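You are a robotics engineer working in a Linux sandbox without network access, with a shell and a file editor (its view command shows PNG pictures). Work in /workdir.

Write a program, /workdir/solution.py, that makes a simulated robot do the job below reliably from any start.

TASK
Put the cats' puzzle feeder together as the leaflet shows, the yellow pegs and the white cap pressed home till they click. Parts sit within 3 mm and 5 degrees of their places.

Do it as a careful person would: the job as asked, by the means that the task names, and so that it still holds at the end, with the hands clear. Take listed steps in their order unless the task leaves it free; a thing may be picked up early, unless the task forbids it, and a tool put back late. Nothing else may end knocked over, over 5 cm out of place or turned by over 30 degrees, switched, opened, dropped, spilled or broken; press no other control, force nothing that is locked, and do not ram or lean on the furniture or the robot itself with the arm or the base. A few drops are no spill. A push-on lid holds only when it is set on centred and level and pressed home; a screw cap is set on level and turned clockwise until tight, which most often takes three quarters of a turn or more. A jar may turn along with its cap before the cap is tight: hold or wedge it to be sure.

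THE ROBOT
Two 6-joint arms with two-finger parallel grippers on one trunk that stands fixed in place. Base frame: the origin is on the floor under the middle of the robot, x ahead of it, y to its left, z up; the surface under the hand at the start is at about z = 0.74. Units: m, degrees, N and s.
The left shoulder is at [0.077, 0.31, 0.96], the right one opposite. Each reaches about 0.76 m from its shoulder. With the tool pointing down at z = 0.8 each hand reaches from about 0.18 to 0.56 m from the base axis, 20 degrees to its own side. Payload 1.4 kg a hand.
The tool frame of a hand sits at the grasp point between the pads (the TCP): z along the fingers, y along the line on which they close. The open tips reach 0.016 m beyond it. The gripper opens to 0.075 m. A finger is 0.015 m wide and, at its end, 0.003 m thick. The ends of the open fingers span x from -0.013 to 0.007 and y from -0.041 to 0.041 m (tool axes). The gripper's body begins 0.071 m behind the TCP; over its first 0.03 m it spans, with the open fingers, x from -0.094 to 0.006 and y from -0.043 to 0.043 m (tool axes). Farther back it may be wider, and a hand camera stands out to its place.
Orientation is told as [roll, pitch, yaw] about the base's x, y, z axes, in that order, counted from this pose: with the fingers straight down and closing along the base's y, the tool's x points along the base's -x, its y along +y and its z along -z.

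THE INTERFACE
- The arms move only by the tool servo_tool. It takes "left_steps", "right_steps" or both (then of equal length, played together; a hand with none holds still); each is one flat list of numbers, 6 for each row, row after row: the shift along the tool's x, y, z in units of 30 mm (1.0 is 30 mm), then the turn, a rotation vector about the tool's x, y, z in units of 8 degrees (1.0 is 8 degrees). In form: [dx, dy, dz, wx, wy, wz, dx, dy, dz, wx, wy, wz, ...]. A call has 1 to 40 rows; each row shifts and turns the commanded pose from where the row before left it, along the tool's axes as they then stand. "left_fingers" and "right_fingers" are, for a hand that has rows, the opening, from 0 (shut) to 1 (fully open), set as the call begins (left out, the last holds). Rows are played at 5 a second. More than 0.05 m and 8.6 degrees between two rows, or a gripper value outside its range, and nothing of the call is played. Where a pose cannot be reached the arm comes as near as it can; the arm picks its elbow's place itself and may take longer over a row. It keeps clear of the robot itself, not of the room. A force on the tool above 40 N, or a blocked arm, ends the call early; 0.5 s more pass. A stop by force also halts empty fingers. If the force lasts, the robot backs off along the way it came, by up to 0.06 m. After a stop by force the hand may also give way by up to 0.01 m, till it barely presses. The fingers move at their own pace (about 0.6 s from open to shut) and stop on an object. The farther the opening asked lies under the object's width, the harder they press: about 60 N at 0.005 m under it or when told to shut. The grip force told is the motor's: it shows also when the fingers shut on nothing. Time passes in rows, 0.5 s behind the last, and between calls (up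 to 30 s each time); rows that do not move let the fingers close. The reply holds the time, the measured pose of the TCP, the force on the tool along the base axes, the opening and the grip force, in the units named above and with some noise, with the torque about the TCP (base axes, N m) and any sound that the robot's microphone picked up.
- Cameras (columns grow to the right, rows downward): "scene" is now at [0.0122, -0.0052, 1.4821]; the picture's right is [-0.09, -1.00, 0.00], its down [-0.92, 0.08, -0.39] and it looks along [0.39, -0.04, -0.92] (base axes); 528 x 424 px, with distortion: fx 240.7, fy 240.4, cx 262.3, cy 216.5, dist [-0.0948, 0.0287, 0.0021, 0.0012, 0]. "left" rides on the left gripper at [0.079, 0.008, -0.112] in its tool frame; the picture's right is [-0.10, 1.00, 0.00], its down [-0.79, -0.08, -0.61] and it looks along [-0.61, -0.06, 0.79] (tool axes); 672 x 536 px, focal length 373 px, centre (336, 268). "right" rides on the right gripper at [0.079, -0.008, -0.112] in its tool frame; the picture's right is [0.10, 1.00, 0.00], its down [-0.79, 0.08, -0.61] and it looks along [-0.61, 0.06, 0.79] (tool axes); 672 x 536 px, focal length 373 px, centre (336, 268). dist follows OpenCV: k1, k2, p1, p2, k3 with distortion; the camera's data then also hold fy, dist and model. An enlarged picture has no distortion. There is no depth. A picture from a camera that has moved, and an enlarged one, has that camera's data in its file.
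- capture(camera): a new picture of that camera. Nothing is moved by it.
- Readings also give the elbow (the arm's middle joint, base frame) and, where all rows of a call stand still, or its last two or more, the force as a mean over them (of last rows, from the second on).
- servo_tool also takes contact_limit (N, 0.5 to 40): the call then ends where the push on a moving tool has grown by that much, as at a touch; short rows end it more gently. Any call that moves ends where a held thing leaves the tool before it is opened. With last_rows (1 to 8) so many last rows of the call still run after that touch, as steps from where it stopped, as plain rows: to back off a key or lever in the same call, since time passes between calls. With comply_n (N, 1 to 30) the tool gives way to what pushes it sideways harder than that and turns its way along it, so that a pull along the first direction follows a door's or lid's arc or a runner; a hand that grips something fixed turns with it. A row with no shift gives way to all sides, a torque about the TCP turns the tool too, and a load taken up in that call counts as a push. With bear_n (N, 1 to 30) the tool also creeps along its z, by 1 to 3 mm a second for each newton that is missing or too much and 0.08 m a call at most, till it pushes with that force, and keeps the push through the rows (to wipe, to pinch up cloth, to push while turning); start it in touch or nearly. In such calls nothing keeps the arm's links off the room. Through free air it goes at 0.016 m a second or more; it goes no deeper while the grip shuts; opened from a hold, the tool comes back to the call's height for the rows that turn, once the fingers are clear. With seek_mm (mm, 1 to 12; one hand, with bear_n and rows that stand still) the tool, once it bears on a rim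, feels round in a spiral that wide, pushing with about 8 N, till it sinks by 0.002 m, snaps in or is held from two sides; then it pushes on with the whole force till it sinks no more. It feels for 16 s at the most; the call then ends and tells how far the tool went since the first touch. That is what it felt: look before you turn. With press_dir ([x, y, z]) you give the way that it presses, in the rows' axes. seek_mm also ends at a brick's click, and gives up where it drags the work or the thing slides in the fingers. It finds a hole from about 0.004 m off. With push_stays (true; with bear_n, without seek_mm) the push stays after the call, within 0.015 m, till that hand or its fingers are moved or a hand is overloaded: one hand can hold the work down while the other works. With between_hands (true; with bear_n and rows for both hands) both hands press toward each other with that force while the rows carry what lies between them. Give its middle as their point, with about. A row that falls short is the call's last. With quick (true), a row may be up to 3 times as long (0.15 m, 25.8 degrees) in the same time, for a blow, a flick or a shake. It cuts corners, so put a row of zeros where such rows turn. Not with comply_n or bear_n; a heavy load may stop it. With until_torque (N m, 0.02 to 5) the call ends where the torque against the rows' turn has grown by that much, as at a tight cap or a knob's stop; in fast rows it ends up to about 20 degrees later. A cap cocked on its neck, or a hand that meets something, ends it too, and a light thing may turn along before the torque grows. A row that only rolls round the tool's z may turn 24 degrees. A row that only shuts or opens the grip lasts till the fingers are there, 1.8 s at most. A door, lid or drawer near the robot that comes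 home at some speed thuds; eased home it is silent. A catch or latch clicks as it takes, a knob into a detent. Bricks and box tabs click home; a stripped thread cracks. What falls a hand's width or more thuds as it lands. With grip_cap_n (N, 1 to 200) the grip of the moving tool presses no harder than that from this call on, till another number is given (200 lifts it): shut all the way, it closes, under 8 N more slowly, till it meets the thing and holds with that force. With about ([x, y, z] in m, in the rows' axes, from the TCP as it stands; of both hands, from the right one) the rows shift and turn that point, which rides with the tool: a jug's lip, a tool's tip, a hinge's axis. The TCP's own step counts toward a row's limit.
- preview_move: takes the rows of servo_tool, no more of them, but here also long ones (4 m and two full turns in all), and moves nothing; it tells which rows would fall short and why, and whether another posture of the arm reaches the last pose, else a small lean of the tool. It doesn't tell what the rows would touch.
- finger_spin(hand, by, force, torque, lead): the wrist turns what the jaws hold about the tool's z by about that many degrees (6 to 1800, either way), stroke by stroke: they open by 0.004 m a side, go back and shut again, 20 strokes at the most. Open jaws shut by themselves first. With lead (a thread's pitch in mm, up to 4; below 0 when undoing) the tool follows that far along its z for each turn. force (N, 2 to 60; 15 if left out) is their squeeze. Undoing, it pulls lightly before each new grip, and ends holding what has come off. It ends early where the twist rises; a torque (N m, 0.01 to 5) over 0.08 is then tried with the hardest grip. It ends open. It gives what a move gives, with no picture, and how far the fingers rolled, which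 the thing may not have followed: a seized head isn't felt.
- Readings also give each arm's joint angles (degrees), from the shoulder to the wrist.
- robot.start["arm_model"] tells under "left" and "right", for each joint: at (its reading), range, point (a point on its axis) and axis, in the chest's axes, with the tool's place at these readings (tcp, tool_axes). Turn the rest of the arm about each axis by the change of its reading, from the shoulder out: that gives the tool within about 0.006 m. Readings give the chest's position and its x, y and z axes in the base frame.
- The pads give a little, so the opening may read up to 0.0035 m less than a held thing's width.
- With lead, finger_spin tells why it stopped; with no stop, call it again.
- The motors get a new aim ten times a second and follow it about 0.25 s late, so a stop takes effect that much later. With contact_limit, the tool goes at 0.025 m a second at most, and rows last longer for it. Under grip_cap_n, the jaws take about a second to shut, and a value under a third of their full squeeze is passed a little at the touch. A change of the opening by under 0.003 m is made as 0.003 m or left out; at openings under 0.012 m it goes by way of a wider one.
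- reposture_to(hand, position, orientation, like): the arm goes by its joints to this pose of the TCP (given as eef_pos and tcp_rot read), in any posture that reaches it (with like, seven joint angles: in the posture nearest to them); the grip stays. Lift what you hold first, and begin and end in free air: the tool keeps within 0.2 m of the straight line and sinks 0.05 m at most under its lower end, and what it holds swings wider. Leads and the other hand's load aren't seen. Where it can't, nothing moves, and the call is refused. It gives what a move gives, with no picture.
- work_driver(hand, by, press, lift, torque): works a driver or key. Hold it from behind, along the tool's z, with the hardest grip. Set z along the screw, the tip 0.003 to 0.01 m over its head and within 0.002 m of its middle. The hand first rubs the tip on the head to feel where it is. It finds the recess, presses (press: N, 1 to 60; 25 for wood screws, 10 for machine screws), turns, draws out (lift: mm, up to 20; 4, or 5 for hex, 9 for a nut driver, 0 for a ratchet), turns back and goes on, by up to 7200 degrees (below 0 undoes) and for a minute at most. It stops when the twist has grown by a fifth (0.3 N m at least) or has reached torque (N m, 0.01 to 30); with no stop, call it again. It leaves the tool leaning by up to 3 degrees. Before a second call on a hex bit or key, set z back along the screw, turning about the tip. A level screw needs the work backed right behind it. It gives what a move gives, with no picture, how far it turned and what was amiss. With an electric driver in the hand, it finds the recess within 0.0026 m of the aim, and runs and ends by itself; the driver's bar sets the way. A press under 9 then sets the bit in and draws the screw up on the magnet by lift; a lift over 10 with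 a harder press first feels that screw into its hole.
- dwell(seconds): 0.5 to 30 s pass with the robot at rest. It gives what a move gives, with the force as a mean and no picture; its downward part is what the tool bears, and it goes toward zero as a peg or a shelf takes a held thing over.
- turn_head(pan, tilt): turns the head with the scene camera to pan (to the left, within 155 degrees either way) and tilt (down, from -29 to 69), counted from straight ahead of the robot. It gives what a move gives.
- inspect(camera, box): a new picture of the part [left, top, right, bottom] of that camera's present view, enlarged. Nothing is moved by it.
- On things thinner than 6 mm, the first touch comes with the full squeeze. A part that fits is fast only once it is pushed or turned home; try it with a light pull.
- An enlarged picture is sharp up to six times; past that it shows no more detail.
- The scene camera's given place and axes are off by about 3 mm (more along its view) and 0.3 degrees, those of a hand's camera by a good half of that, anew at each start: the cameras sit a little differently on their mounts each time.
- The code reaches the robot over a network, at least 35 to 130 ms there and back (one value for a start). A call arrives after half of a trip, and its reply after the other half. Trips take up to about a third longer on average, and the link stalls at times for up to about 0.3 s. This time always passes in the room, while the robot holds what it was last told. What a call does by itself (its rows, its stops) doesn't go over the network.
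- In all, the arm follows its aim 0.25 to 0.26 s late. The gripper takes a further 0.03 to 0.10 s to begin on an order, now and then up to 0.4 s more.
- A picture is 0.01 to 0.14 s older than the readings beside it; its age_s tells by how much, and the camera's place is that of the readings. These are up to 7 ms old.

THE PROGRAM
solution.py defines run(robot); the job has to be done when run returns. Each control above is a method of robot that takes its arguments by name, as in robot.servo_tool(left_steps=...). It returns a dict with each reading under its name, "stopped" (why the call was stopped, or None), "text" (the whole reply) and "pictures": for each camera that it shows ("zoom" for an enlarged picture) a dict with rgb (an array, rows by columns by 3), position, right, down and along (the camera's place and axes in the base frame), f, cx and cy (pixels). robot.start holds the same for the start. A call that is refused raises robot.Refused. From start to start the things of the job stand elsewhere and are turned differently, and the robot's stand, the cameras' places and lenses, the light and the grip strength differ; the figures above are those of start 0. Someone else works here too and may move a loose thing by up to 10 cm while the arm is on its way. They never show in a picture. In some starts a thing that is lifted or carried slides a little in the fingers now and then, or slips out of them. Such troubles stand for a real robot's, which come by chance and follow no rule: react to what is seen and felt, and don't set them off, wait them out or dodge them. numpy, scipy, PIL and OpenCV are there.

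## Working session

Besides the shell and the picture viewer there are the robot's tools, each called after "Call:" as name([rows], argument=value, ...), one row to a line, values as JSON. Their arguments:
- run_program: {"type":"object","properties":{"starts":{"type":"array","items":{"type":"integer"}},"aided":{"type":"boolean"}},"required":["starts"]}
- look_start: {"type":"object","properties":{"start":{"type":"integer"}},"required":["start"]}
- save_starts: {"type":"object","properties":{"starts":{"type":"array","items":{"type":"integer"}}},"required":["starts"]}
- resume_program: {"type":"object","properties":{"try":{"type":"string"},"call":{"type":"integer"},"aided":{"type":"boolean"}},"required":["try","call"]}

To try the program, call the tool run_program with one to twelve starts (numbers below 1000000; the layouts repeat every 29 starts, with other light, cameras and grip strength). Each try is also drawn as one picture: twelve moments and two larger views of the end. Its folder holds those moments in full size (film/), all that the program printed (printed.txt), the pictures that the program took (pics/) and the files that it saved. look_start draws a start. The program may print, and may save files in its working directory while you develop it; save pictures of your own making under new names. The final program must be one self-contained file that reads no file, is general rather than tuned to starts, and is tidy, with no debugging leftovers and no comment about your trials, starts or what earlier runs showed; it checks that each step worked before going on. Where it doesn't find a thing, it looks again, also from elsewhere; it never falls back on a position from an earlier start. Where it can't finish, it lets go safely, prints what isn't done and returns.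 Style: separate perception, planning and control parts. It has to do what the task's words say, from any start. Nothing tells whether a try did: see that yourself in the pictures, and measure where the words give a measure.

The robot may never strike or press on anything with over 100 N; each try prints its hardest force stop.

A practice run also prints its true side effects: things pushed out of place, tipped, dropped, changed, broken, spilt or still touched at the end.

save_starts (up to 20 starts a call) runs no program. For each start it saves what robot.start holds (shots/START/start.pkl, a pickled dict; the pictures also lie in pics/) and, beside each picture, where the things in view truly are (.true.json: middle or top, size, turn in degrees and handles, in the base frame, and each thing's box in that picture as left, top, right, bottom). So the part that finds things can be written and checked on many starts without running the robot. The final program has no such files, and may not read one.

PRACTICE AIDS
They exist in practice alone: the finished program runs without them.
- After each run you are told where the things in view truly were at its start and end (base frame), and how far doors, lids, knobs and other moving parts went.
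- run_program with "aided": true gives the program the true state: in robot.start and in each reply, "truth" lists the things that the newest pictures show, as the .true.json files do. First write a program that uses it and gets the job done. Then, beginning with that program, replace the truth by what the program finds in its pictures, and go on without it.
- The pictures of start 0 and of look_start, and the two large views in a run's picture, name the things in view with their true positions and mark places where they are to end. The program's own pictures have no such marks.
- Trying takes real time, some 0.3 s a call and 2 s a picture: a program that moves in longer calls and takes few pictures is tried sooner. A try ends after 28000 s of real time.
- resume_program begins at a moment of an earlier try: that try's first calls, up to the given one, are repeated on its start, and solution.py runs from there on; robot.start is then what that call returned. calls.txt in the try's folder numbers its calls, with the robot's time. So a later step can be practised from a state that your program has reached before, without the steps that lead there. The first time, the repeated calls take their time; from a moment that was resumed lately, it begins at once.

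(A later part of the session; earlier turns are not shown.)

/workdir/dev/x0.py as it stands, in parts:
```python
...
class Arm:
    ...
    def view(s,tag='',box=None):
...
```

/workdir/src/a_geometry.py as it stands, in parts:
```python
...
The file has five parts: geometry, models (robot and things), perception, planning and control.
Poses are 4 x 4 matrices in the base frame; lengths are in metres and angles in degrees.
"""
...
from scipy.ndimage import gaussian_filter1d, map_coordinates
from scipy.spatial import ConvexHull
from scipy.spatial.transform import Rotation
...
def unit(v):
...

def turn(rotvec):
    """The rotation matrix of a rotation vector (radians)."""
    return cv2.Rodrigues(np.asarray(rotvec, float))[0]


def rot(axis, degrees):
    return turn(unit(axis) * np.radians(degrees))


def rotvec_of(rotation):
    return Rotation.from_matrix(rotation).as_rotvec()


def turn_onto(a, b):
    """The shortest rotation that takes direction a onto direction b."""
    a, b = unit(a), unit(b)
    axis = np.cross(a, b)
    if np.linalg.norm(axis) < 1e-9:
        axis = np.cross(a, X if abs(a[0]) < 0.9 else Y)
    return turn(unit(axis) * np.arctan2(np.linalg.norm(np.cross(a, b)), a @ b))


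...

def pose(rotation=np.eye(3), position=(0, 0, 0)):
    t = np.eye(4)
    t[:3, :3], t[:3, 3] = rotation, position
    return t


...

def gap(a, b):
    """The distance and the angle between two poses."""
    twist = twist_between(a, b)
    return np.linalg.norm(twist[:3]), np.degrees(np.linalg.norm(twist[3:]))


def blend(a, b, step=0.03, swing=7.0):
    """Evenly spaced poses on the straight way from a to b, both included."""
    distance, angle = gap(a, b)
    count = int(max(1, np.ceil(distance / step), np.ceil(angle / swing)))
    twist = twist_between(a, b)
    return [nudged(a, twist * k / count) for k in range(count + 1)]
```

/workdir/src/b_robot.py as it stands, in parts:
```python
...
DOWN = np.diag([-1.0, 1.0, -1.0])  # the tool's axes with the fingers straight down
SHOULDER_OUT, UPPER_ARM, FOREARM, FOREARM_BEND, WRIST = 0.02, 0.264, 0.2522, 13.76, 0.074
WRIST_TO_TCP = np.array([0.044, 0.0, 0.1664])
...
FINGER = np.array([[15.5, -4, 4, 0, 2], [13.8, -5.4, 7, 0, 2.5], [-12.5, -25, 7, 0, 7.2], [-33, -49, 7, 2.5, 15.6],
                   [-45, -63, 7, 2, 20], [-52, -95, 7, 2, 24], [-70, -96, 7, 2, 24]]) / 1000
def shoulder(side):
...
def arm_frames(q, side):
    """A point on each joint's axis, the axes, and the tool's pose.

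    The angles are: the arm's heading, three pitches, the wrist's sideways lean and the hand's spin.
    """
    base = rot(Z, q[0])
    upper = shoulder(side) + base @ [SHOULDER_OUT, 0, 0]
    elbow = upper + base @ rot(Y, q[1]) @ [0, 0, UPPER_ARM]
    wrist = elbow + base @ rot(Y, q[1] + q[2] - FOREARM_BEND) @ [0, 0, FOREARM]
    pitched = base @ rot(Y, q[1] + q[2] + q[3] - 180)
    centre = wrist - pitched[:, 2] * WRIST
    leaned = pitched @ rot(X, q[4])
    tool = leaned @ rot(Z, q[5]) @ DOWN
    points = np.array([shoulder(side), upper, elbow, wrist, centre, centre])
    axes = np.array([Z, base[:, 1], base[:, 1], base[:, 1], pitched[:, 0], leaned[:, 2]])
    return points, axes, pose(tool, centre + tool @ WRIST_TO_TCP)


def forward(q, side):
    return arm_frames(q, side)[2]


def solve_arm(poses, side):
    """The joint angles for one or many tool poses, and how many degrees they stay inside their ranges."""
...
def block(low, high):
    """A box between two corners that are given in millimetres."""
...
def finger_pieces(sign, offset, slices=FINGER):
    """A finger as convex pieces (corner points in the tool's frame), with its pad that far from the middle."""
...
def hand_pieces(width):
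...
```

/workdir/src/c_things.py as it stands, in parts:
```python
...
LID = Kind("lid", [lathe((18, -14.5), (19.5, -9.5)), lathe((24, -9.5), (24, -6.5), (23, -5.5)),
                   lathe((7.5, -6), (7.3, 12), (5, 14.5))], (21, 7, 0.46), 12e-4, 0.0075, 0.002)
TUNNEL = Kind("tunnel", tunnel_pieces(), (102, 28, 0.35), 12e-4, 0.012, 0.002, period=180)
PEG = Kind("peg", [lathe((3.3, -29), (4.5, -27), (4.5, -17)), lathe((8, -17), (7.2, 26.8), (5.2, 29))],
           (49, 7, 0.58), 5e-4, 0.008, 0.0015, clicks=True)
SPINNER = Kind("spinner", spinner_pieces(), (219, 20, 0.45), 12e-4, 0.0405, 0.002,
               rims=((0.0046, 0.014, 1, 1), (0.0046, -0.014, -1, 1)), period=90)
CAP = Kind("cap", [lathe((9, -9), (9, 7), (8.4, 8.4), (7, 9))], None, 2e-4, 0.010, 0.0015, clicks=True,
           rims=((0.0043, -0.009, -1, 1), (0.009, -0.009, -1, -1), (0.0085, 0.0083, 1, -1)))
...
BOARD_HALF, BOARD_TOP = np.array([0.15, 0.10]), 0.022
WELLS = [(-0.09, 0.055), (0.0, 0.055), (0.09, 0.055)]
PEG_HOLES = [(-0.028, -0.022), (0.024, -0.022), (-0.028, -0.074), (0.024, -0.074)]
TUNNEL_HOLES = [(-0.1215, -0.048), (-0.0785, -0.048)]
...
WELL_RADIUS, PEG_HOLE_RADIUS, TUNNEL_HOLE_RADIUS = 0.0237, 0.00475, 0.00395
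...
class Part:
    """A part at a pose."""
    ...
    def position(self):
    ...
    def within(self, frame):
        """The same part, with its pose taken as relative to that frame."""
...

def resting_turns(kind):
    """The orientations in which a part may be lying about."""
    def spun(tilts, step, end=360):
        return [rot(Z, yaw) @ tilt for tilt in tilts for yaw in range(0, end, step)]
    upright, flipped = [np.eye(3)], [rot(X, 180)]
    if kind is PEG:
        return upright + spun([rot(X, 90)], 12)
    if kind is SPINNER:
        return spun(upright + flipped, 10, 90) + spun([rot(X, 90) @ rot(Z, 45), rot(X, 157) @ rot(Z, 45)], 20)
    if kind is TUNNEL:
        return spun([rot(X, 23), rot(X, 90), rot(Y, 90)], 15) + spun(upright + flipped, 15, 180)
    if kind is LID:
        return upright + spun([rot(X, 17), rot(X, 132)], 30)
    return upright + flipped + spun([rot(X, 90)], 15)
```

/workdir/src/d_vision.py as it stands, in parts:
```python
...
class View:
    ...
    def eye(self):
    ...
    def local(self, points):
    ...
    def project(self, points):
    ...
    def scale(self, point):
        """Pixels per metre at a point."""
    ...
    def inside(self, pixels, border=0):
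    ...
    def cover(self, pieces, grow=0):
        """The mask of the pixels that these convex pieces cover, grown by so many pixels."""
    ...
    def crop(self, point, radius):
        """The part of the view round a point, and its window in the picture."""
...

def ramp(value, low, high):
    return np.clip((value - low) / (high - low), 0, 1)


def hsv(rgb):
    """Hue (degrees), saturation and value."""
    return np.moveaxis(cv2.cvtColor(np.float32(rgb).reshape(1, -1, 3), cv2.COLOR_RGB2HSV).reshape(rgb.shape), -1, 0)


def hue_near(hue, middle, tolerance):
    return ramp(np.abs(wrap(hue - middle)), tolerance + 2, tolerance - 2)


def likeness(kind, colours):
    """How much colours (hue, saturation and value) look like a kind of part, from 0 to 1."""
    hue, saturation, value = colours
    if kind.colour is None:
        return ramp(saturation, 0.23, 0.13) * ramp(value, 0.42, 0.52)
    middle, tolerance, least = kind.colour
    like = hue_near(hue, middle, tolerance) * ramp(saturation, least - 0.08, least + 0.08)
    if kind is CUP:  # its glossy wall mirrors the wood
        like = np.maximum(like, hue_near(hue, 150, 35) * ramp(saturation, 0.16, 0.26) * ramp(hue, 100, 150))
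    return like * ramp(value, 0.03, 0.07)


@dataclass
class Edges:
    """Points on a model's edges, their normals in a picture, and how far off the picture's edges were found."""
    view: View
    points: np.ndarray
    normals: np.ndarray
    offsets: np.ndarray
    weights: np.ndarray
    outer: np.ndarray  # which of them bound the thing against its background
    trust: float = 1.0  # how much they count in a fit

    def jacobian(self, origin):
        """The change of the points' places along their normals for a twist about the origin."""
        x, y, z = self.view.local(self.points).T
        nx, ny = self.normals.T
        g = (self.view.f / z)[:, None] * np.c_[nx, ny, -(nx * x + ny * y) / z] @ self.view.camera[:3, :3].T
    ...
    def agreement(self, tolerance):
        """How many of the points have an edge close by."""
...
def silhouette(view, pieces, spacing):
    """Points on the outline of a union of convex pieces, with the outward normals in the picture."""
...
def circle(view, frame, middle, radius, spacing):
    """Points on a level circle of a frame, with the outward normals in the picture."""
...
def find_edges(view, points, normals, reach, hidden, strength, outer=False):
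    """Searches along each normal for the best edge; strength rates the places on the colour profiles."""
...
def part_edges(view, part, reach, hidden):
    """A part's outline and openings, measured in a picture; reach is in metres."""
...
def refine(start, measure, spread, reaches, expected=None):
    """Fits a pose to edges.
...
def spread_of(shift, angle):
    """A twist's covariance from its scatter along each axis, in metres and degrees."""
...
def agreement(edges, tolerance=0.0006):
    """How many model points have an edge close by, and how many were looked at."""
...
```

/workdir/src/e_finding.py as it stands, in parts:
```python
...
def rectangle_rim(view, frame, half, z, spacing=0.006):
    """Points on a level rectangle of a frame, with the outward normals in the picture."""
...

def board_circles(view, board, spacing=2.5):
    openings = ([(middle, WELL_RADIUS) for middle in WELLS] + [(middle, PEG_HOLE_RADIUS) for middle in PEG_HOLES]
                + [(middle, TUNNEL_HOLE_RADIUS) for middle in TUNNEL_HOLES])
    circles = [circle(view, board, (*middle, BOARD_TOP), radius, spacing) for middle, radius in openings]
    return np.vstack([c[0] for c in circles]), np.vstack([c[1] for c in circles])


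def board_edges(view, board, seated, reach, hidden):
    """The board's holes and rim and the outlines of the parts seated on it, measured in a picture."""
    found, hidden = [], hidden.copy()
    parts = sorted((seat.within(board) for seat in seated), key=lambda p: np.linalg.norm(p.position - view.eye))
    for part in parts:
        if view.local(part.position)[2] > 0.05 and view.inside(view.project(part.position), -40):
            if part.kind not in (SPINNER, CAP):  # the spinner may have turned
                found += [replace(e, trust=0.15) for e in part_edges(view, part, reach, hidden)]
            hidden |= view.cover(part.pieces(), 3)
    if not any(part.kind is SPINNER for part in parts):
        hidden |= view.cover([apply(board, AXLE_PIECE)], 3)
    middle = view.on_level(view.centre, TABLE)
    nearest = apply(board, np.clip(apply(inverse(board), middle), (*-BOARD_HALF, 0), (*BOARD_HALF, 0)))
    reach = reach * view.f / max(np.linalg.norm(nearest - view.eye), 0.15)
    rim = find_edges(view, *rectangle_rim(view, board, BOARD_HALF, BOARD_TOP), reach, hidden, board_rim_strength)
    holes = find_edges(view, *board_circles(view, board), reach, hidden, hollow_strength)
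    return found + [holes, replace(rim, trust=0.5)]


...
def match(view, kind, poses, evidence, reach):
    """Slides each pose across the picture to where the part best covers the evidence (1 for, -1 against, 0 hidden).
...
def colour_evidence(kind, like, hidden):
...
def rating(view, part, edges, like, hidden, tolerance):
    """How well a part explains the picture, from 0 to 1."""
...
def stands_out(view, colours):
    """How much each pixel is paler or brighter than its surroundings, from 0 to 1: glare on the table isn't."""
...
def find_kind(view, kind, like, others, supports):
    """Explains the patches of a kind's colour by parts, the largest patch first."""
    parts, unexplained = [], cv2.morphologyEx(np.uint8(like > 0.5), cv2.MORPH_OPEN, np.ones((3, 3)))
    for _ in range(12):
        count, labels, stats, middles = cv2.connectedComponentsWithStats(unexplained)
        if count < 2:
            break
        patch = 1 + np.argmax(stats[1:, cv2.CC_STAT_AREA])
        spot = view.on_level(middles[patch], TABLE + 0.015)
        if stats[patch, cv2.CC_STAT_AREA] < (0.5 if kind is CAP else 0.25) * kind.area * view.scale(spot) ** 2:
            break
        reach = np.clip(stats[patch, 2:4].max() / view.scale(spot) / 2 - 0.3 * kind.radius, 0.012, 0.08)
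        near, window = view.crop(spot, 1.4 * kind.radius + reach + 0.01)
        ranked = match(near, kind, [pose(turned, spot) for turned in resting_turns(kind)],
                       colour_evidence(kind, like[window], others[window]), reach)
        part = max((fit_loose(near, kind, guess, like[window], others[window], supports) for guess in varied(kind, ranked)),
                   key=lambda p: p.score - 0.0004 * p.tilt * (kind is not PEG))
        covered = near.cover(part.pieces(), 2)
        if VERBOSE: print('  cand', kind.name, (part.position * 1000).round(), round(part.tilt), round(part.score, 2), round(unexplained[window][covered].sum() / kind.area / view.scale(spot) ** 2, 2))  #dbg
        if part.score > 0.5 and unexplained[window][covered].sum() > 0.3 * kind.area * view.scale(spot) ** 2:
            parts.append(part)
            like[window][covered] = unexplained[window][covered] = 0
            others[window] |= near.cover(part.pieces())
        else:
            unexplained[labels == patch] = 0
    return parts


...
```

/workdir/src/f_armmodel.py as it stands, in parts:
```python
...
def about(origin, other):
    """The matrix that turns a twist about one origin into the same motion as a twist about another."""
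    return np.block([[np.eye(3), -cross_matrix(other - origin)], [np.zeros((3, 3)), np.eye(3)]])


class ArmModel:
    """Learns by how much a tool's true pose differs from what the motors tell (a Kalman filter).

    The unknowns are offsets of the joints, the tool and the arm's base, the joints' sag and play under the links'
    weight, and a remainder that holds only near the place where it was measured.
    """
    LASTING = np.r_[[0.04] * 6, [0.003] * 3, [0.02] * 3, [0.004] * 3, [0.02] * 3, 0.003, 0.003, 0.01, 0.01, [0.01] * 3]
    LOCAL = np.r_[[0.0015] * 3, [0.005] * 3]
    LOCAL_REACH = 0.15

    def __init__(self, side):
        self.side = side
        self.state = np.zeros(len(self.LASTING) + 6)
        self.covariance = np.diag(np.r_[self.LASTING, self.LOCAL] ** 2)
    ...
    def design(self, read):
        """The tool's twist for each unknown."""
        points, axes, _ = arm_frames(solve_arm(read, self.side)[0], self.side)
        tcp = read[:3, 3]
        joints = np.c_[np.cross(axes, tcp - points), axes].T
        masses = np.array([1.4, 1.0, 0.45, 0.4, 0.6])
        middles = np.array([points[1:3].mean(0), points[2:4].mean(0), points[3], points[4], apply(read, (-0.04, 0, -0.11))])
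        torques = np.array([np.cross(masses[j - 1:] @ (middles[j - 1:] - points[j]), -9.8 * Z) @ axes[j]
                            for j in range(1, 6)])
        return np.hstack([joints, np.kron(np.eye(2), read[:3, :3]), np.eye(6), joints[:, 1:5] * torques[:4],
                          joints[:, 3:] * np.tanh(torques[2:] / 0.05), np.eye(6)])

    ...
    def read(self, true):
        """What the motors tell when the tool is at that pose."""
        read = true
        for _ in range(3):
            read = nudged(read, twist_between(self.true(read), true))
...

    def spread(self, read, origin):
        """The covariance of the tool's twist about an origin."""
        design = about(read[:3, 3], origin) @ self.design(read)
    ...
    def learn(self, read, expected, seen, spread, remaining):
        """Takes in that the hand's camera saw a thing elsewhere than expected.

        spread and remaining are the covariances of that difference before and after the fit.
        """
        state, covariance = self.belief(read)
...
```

View /workdir/v/m.png

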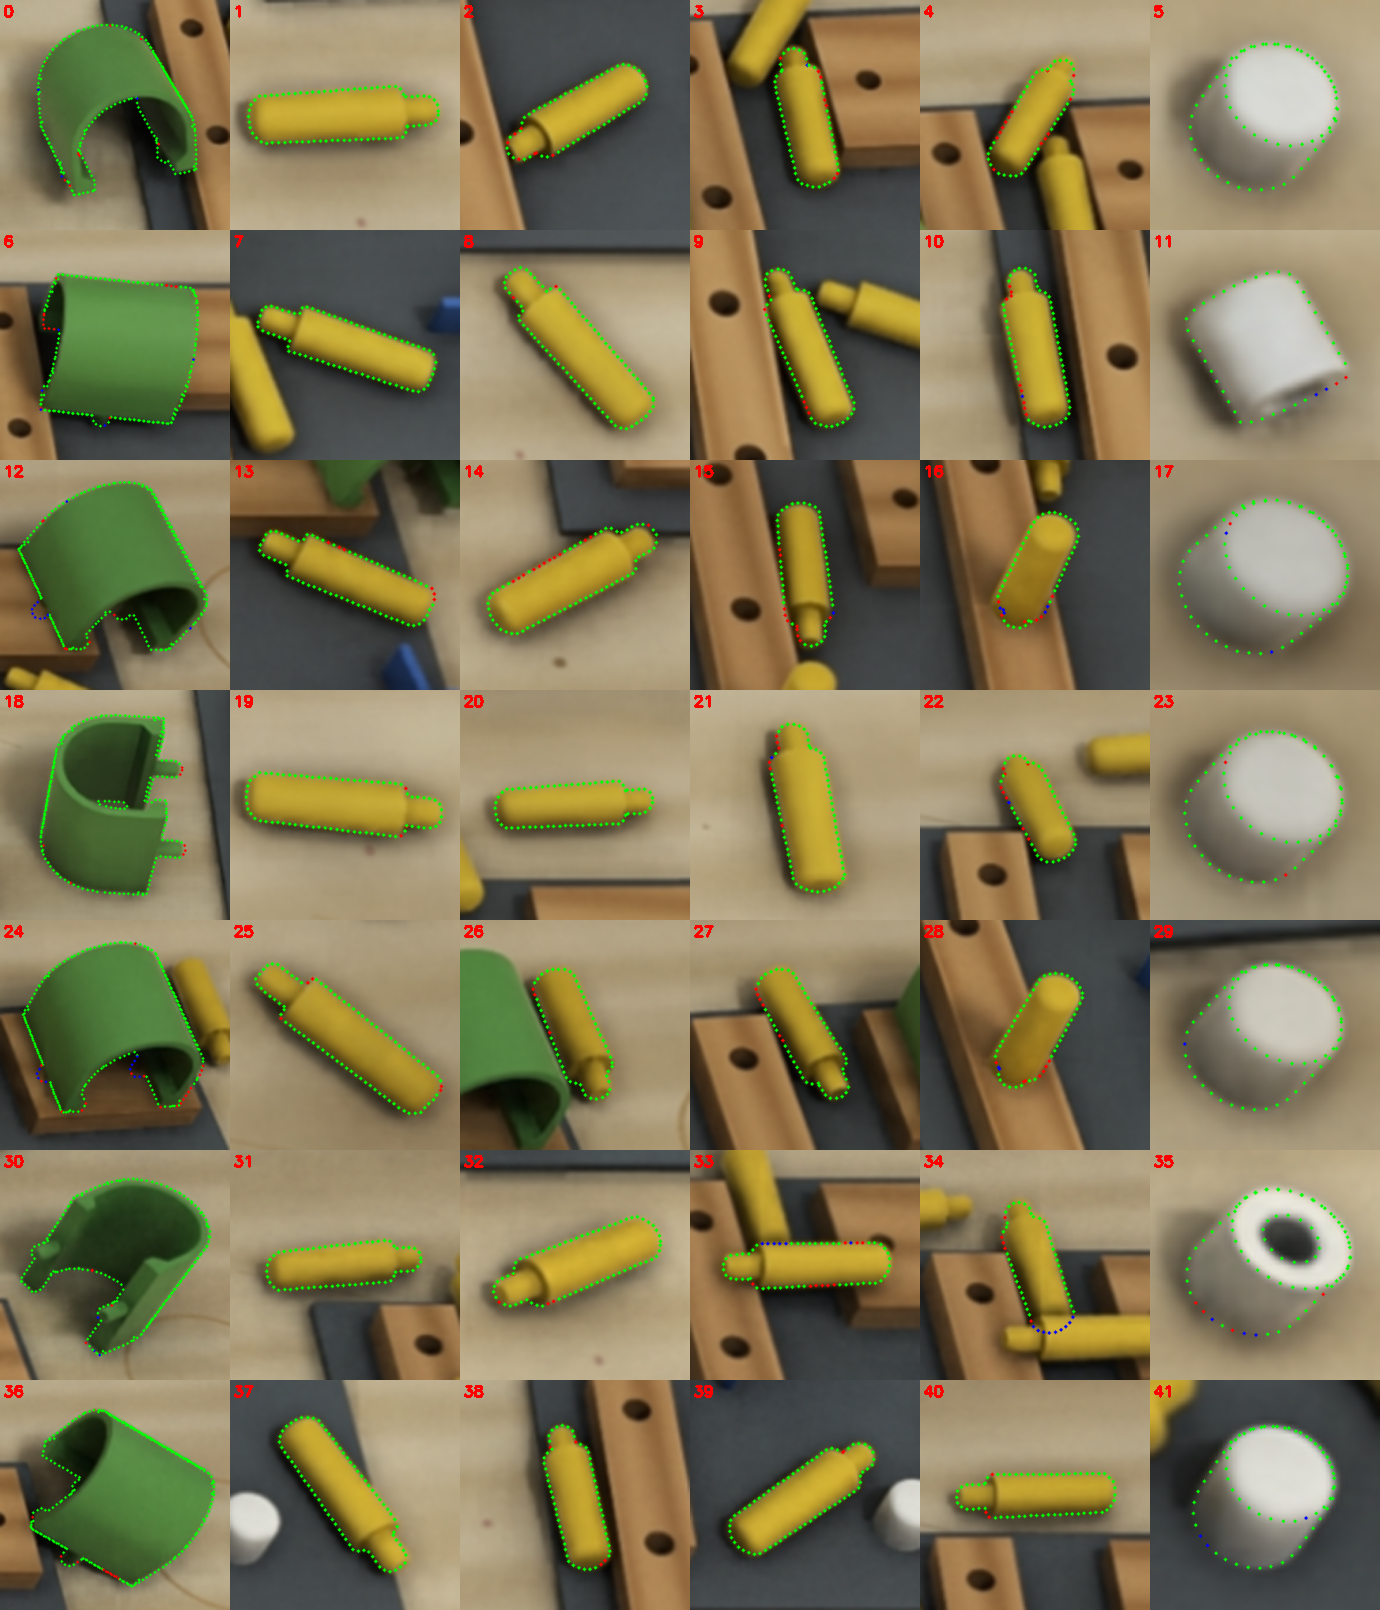

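```bash
cd /workdir; df -h . | tail -1; du -sh runs; ls runs/008_start4/pics | head -8; head -5 runs/008_start4/calls.txt | cut -c1-200
python3 - <<'E'
p='src/a_geometry.py'; s=open(p).read()
a=s.index('def turn(rotvec)'); b=s.index('def turn_onto')
s=s[:a]+'''def turn(rotvec):
    """The rotation matrix of a rotation vector (radians)."""
    return Rotation.from_rotvec(rotvec).as_matrix()


def rot(axis, degrees):
    return turn(np.multiply.outer(np.radians(degrees), unit(axis)))


def rotvec_of(rotation):
    return Rotation.from_matrix(rotation).as_rotvec()


'''+s[b:]
a=s.index('def pose('); b=s.index('def gap')
s=s[:a]+'''def ramp(value, low, high):
    return np.clip((value - low) / (high - low), 0, 1)


def pose(rotation=np.eye(3), position=(0, 0, 0)):
    t = np.zeros(np.broadcast_shapes(np.shape(rotation)[:-2], np.shape(position)[:-1]) + (4, 4))
    t[..., :3, :3], t[..., :3, 3], t[..., 3, 3] = rotation, position, 1
    return t


def inverse(t):
    back = np.swapaxes(t[..., :3, :3], -1, -2)
    return pose(back, -(back @ t[..., :3, 3:])[..., 0])


def apply(t, points):
    """Points as moved by a pose; a stack of poses gives a stack of results."""
    points = np.asarray(points, float)
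    return points @ np.swapaxes(t[..., :3, :3], -1, -2) + (t[..., :3, 3] if points.ndim == 1 else t[..., None, :3, 3])


def shifted(t, offset):
    return pose(t[..., :3, :3], t[..., :3, 3] + offset)


def raised(t, height):
    return shifted(t, np.multiply.outer(height, Z))


def turned_about(t, point, rotation):
    return pose(rotation, point) @ shifted(t, -np.asarray(point))


def nudged(t, twist):
    """The pose shifted by twist[:3] and turned by twist[3:] about its own origin, along the outer axes."""
    return pose(turn(twist[..., 3:]) @ t[..., :3, :3], t[..., :3, 3] + twist[..., :3])


def twist_between(a, b):
    """The twist that nudges pose a onto pose b."""
    return np.concatenate([b[..., :3, 3] - a[..., :3, 3], rotvec_of(b[..., :3, :3] @ inverse(a)[..., :3, :3])], -1)


'''+s[b:]
a=s.index('def gap')
s=s[:a]+'''def gap(a, b):
    """The distance and the angle between two poses."""
    twist = twist_between(a, b)
    return np.linalg.norm(twist[..., :3], axis=-1), np.degrees(np.linalg.norm(twist[..., 3:], axis=-1))


def blend(a, b, step=0.03, swing=7.0):
    """Evenly spaced poses on the straight way from a to b, both included."""
    distance, angle = gap(a, b)
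    count = int(max(1, np.ceil(distance / step), np.ceil(angle / swing)))
    return nudged(a, np.outer(np.linspace(0, 1, count + 1), twist_between(a, b)))


'''
s=s.replace("Poses are 4 x 4 matrices in the base frame; lengths","Poses are 4 x 4 matrices, or stacks of them, in the base frame; lengths")
s=s.replace("from scipy.spatial import ConvexHull","from scipy.spatial import ConvexHull, KDTree")
open(p,'w').write(s)
p='src/d_vision.py'; s=open(p).read()
s=s.replace('''def ramp(value, low, high):
    return np.clip((value - low) / (high - low), 0, 1)


''','')
open(p,'w').write(s)
p='src/b_robot.py'; s=open(p).read()
a=s.index('    base = rot(Z, q[0])'); b=s.index('def forward')
s=s[:a]+'''    yaw, lift, elbow, pitch, lean, spin = np.moveaxis(q, -1, 0)
    base = rot(Z, yaw)
    pitched = base @ rot(Y, lift + elbow + pitch - 180)
    leaned = pitched @ rot(X, lean)
    tool = leaned @ rot(Z, spin) @ DOWN
    links = [base[..., 0] * 0 + shoulder(side), base[..., 0] * SHOULDER_OUT, (base @ rot(Y, lift))[..., 2] * UPPER_ARM,
             (base @ rot(Y, lift + elbow - FOREARM_BEND))[..., 2] * FOREARM, -pitched[..., 2] * WRIST, base[..., 0] * 0]
    points = np.cumsum(np.stack(links, -2), -2)
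    axes = np.stack([base[..., 2], base[..., 1], base[..., 1], base[..., 1], pitched[..., 0], leaned[..., 2]], -2)
    return points, axes, pose(tool, points[..., 5, :] + tool @ WRIST_TO_TCP)


'''+s[b:]
open(p,'w').write(s)
p='src/c_things.py'; s=open(p).read()
a=s.index('def resting_turns')
s=s[:a]+'''def spun(tilts, step, end=360):
    return [rot(Z, yaw) @ tilt for tilt in tilts for yaw in range(0, end, step)]


def resting_turns(kind):
    """The orientations in which a part rests on a flat top."""
    upright, flipped = [np.eye(3)], [rot(X, 180)]
    if kind is PEG:
        return spun([rot(X, 90)], 12)
    if kind is SPINNER:
        return spun(upright, 10, 90) + spun([rot(X, 90) @ rot(Z, 45), rot(X, 157) @ rot(Z, 45)], 20)
    if kind is TUNNEL:
        return spun([rot(X, 23), rot(X, 90), rot(Y, 90)], 15)
    if kind is LID:
        return upright + spun([rot(X, 132)], 30)
    return upright + flipped + spun([rot(X, 90)], 15)


def likely_turns(kind):
    """The orientations in which a part may be found: also standing in holes, or propped on an edge."""
    others = {PEG: [np.eye(3)], TUNNEL: spun([np.eye(3), rot(X, 180)], 15, 180), LID: spun([rot(X, 17)], 30),
              SPINNER: spun([rot(X, 180)], 10, 90)}
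    return resting_turns(kind) + others.get(kind, [])


'''
open(p,'w').write(s)
p='src/e_finding.py'; s=open(p).read()
s=s.replace("for turned in resting_turns(kind)]","for turned in likely_turns(kind)]")
s=s.replace('''def board_circles(view, board, spacing=2.5):
    openings = ([(middle, WELL_RADIUS) for middle in WELLS] + [(middle, PEG_HOLE_RADIUS) for middle in PEG_HOLES]
                + [(middle, TUNNEL_HOLE_RADIUS) for middle in TUNNEL_HOLES])
    circles = [circle(view, board, (*middle, BOARD_TOP), radius, spacing) for middle, radius in openings]
    return np.vstack([c[0] for c in circles]), np.vstack([c[1] for c in circles])
''','''def is_free(middle, seated):
    """Whether no part sits at that place of the board."""
    return all(np.linalg.norm(seat.position[:2] - middle) > 0.025 for seat in seated)


def board_circles(view, board, seated, spacing=2.5):
    """Points on the rims of the board's empty holes, with the outward normals in the picture."""
    openings = ([(middle, WELL_RADIUS) for middle in WELLS] + [(middle, PEG_HOLE_RADIUS) for middle in PEG_HOLES]
                + [(middle, TUNNEL_HOLE_RADIUS) for middle in TUNNEL_HOLES])
    circles = [circle(view, board, (*middle, BOARD_TOP), radius, spacing)
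               for middle, radius in openings if is_free(middle, seated)]
    return np.vstack([np.zeros((0, 3))] + [c[0] for c in circles]), np.vstack([np.zeros((0, 2))] + [c[1] for c in circles])
''')
s=s.replace("*board_circles(view, board), reach","*board_circles(view, board, seated), reach")
open(p,'w').write(s)
E
git init -q 2>/dev/null; rm src/f_armmodel.py; cat > src/f_hands.py <<'E'
# ======================================================================================================================
# Perception: what the hands' cameras tell
# ======================================================================================================================

def about(origin, other):
    """The matrix that turns a twist about one origin into the same motion as a twist about another."""
    return np.block([[np.eye(3), np.cross(other - origin, np.eye(3))], [np.zeros((3, 3)), np.eye(3)]])


class ArmModel:
    """Learns by how much a tool's true pose differs from what the motors tell (a Kalman filter).

    The unknowns are offsets of the joints, the tool and the arm's base, the joints' sag and play under the links'
    weight, and a remainder that holds only near the place where it was measured.
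    """
    LASTING = np.r_[[0.04] * 6, [0.003] * 3, [0.02] * 3, [0.004] * 3, [0.02] * 3, 0.003, 0.003, 0.01, 0.01, [0.01] * 3]
    LOCAL = np.r_[[0.0015] * 3, [0.005] * 3]
    LOCAL_REACH = 0.15
    MASSES = np.array([1.4, 1.0, 0.45, 0.4, 0.6])

    def __init__(self, side):
        self.side = side
        self.state = np.zeros(len(self.LASTING) + 6)
        self.covariance = np.diag(np.r_[self.LASTING, self.LOCAL] ** 2)
        self.measured_at = np.eye(4)

    def design(self, read):
        """The tool's twist for each unknown."""
        points, axes, _ = arm_frames(solve_arm(read, self.side)[0], self.side)
        joints = np.swapaxes(np.concatenate([np.cross(axes, read[..., None, :3, 3] - points), axes], -1), -1, -2)
        middles = np.stack([points[..., 1:3, :].mean(-2), points[..., 2:4, :].mean(-2), points[..., 3, :],
                            points[..., 4, :], apply(read, (-0.04, 0, -0.11))], -2)
        moments = np.triu(np.tile(self.MASSES, (5, 1))) @ middles - np.cumsum(self.MASSES[::-1])[::-1, None] * points[..., 1:, :]
        torques = np.sum(np.cross(moments, -9.8 * Z) * axes[..., 1:, :], -1)[..., None, :]
        tool, plain = np.zeros(joints.shape), np.broadcast_to(np.eye(6), joints.shape)
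        tool[..., :3, :3] = tool[..., 3:, 3:] = read[..., :3, :3]
        return np.concatenate([joints, tool, plain, joints[..., 1:5] * torques[..., :4],
                               joints[..., 3:] * np.tanh(torques[..., 2:] / 0.05), plain], -1)

    def fading(self, read):
        """The share of each unknown that holds at a pose: the remainder fades with the way from where it was measured."""
        distance, angle = gap(read, self.measured_at)
        kept = np.exp(-((distance + 0.002 * angle) / self.LOCAL_REACH) ** 2 / 2)
        return np.where(np.arange(len(self.state)) < len(self.LASTING), 1.0, kept[..., None])

    def belief(self, read):
        """The state and its covariance at a pose."""
        fading = self.fading(read)
        fresh = np.diag(np.r_[0 * self.LASTING, (1.08 - fading[-1] ** 2) * self.LOCAL ** 2])
        return fading * self.state, self.covariance * np.outer(fading, fading) + fresh

    def true(self, read):
        return nudged(read, (self.design(read) @ (self.fading(read) * self.state)[..., None])[..., 0])

    def read(self, true, rounds=3):
        """What the motors tell when the tool is at that pose."""
        read = true
        for _ in range(rounds):
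            read = nudged(read, twist_between(self.true(read), true))
        return read

    def spread(self, read, origin):
        """The covariance of the tool's twist about an origin."""
        design = about(read[:3, 3], origin) @ self.design(read)
        return design @ self.belief(read)[1] @ design.T

    def learn(self, read, expected, seen, spread, remaining):
        """Takes in that the hand's camera saw a thing elsewhere than expected.

        spread and remaining are the covariances of that difference before and after the fit.
        """
        state, covariance = self.belief(read)
        design, believed = self.design(read), self.true(read)
        implied = expected @ inverse(seen) @ believed
        change = about(read[:3, 3], expected[:3, 3])
        gain = covariance @ (change @ design).T @ np.linalg.inv(spread)
        self.state = state + gain @ change @ (twist_between(read, implied) - design @ state)
        self.covariance = covariance - gain @ (spread - remaining) @ gain.T
        self.measured_at = read


def find_fingers(view, width):
    """How far off their place a picture, given in the tool's frame, shows the fingertips; or None."""
    pieces = finger_pieces(1, width / 2, FINGER[1:4]) + finger_pieces(-1, width / 2, FINGER[1:4])

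    def measure(hand, reach):
        points, normals = silhouette(view, [apply(hand, piece) for piece in pieces], 1.5)
        tips = points[:, 2] > hand[2, 3] - 0.029
        return [find_edges(view, points[tips], normals[tips], reach * view.scale(np.zeros(3)), view.cover([]),
                           hollow_strength)]
    hand, _, edges = refine(np.eye(4), measure, spread_of(0.002, 0.01), (0.007, 0.005, 0.003, 0.002, 0.001))
    found, looked = agreement(edges, 0.0004)
    return hand[:3, 3] if found > 0.6 * looked else None


def hand_mask(view, tool, width):
    return view.cover([apply(tool, piece) for piece in hand_pieces(width)], 0.0007 * view.scale(tool[:3, 3]) + 1)


def slide_board(view, board, seated, hidden, reach):
    """Turns the board about the camera, by so many pixels at most, to where its edges best meet the picture's."""
    brightness = np.log(cv2.GaussianBlur(view.rgb.sum(2), (0, 0), 2) + 0.05)
    yellowness = np.log(cv2.GaussianBlur((view.rgb[..., 0] + 0.02) / (view.rgb[..., 2] + 0.02), (0, 0), 2))
    slopes = [[np.pad(g * ~hidden, 2 * reach) for g in np.gradient(image)] for image in (brightness, -yellowness)]
    shifts = np.arange(-reach, reach + 1, 2)

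    def swung(rotvec):
        return view.camera @ pose(turn(rotvec)) @ inverse(view.camera)
    best = (-np.inf, board)
    for roll, nearer in itertools.product(np.radians(np.arange(-4, 5) * reach / 32), np.array([-1, 0, 1]) * reach / 8000):
        guess = shifted(swung(roll * Z) @ board, nearer * view.camera[:3, 2])
        total = -0.0002 * np.float32(np.add.outer(shifts ** 2, shifts ** 2)) * (64 / reach) ** 2
        outlines = board_circles(view, guess, seated, 8), rectangle_rim(view, guess, BOARD_HALF, BOARD_TOP, 0.008)
        for (points, normals), (down, right) in zip(outlines, slopes):
            pixels = view.project(points)
            seen = view.inside(pixels, 1 - reach) & (view.local(points)[:, 2] > 0.03)
            for (x, y), (nx, ny) in zip(pixels[seen].astype(int) + reach, np.float32(normals[seen])):
                window = np.s_[y:y + 2 * reach + 1:2, x:x + 2 * reach + 1:2]
                total += np.clip(right[window] * nx + down[window] * ny, -0.05, 0.05)
        _, score, _, (x, y) = cv2.minMaxLoc(total)
        if score > best[0]:
            best = (score, swung(np.array([-shifts[y], shifts[x], 0]) / view.f) @ guess)
    return best[1]


def spot_board(view, board, seated, hidden, spread):
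    """Fits the board in a hand's picture. Returns its pose, the covariance and the share of edges found."""
    def fit(start):
        seen, remaining, edges = refine(start, lambda b, reach: board_edges(view, b, seated, reach, hidden), spread,
                                        (0.005, 0.003, 0.002, 0.0012, 0.0008), board)
        found, looked = agreement(edges)
        return seen, remaining, found / (looked + 10)
    fits = [fit(board)]
    if fits[0][2] < 0.75:
        unsure = np.sqrt(np.trace(spread[3:, 3:])) > 0.03
        fits.append(fit(slide_board(view, board, seated, hidden, 80 if unsure else 40)))
    return max(fits, key=lambda f: f[2])


def polish(view, part, hidden, spread, reaches, expected=None):
    """Fits a part near its pose; its score is the share of edges found."""
    seen, _, edges = refine(part.pose, lambda p, reach: part_edges(view, Part(part.kind, p), reach, hidden),
                            spread, reaches, expected)
    found, looked = agreement(edges)
    return Part(part.kind, seen, found / (looked + 4))


def spot_part(view, part, hidden):
    """Looks for a loose part round about where it is expected."""
    kind = part.kind
    near, window = view.crop(part.position, 1.5 * kind.radius + 0.03)
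    like, hidden = likeness(kind, hsv(near.rgb)), hidden[window]
    guesses = [part.pose]
    if kind is PEG and part.tilt > 45:
        guesses.append(turned_about(part.pose, part.position, rot(Z, 180)))
    if kind is CAP:
        like *= stands_out(near, hsv(near.rgb))
        guesses += [pose(turned, part.position) for turned in resting_turns(CAP)[:2] + resting_turns(CAP)[2::3]]
    fits = []
    for guess in guesses:
        start = match(near, kind, [guess], colour_evidence(kind, like, hidden), 0.022)[0][1]
        reaches = (0.006, 0.004, 0.003, 0.002, 0.001)[2 * (kind is CAP):]
        seen = polish(near, Part(kind, start), hidden, spread_of(0.005, 6), reaches, guess)
        seen.score = rating(near, seen, part_edges(near, seen, 0.001, hidden), like, hidden, 0.0007)
        fits.append(seen)
    return max(fits, key=lambda p: p.score + 0.04 * (p is fits[0]))


def spot_held(view, tool, held, hidden, slack):
    """Fits a part in the fingers, which may have slid or swung about the line on which they close.

    held and the result are given in the tool's frame; slack scales how far it may have moved.
    """
    frame = np.kron(np.eye(2), tool[:3, :3])
    spread = frame @ spread_of((0.002 * slack, 0.0005, 0.002 * slack), (1, 4 * slack, 1.5)) @ frame.T
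    part = held.within(tool)
    seen = polish(view, part, hidden, spread, (0.004, 0.003, 0.002, 0.001, 0.0006)[2 * (slack < 1):])
    if seen.score < 0.7:
        swung = [turned_about(part.pose, apply(tool, 0.008 * Z), rot(tool[:3, 1], a)) for a in range(-40, 41, 10)]
        evidence = colour_evidence(held.kind, likeness(held.kind, hsv(view.rgb)), hidden)
        for _, start in match(view, held.kind, swung, evidence, 0.015)[:4]:
            slid = shifted(start, -tool[:3, 1] * ((start - part.pose)[:3, 3] @ tool[:3, 1]))
            other = polish(view, Part(held.kind, slid), hidden, spread, (0.004, 0.003, 0.002, 0.001, 0.0006))
            if other.score > seen.score + 0.1:
                seen = other
    return seen.within(inverse(tool))


E
cd dev; python3 build.py --lib; python3 - <<'E'
from u1 import *
import importlib.util
m=ArmModel('left'); m.state=np.random.randn(31)*np.r_[m.LASTING,m.LOCAL]*.5
T=forward(np.array([[10,20,80,40,10,30.],[-20,40,60,30,-10,0]]),'left'); print(solve_arm(T,'left'))
print(np.abs(m.true(T)[1]-m.true(T[1])).max(), gap(m.true(m.read(T)),T), gap(m.true(m.read(T,1)),T))
# twist transfer check
a=np.array([.1,.2,.3]); b=np.array([.3,-.1,.2]); tw=np.array([0,0,0,.001,.002,-.001]); P=nudged(pose(position=a),tw)@pose(position=b-a); print(P[:3,3]-b,(about(a,b)@tw)[:3])
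t=time.time(); TT=np.repeat(T,1000,0); m.read(TT,1); print(time.time()-t); t=time.time(); [m.read(T[0]) for _ in range(20)]; print((time.time()-t)/20)
E
```

```text
/dev/vda        252G  2.4G   79G   3% /
853M	runs
000_left.json
000_left.png
000_right.json
000_right.png
000_scene.json
000_scene.png
005_scene.json
005_scene.png
1 3.6 s servo_tool
2 6.2 s servo_tool
3 7.3 s turn_head
4 7.5 s capture
5 10.5 s servo_tool
(array([[ 1.00000000e+01,  2.00000000e+01,  8.00000000e+01,
         4.00000000e+01,  1.00000000e+01,  3.00000000e+01],
       [-2.00000000e+01,  4.00000000e+01,  6.00000000e+01,
         3.00000000e+01, -1.00000000e+01, -1.61480993e-15]]), array([29.12, 19.12]))
0.0 (array([1.39702650e-05, 1.98309414e-05]), array([0.00291202, 0.00284313])) (array([0.00233035, 0.00315928]), array([0.24578707, 0.22053921]))
[-5.00749500e-04 -9.93999003e-05 -6.99549300e-04] [-0.0005 -0.0001 -0.0007]
0.010315418243408203
0.0013122916221618651
```

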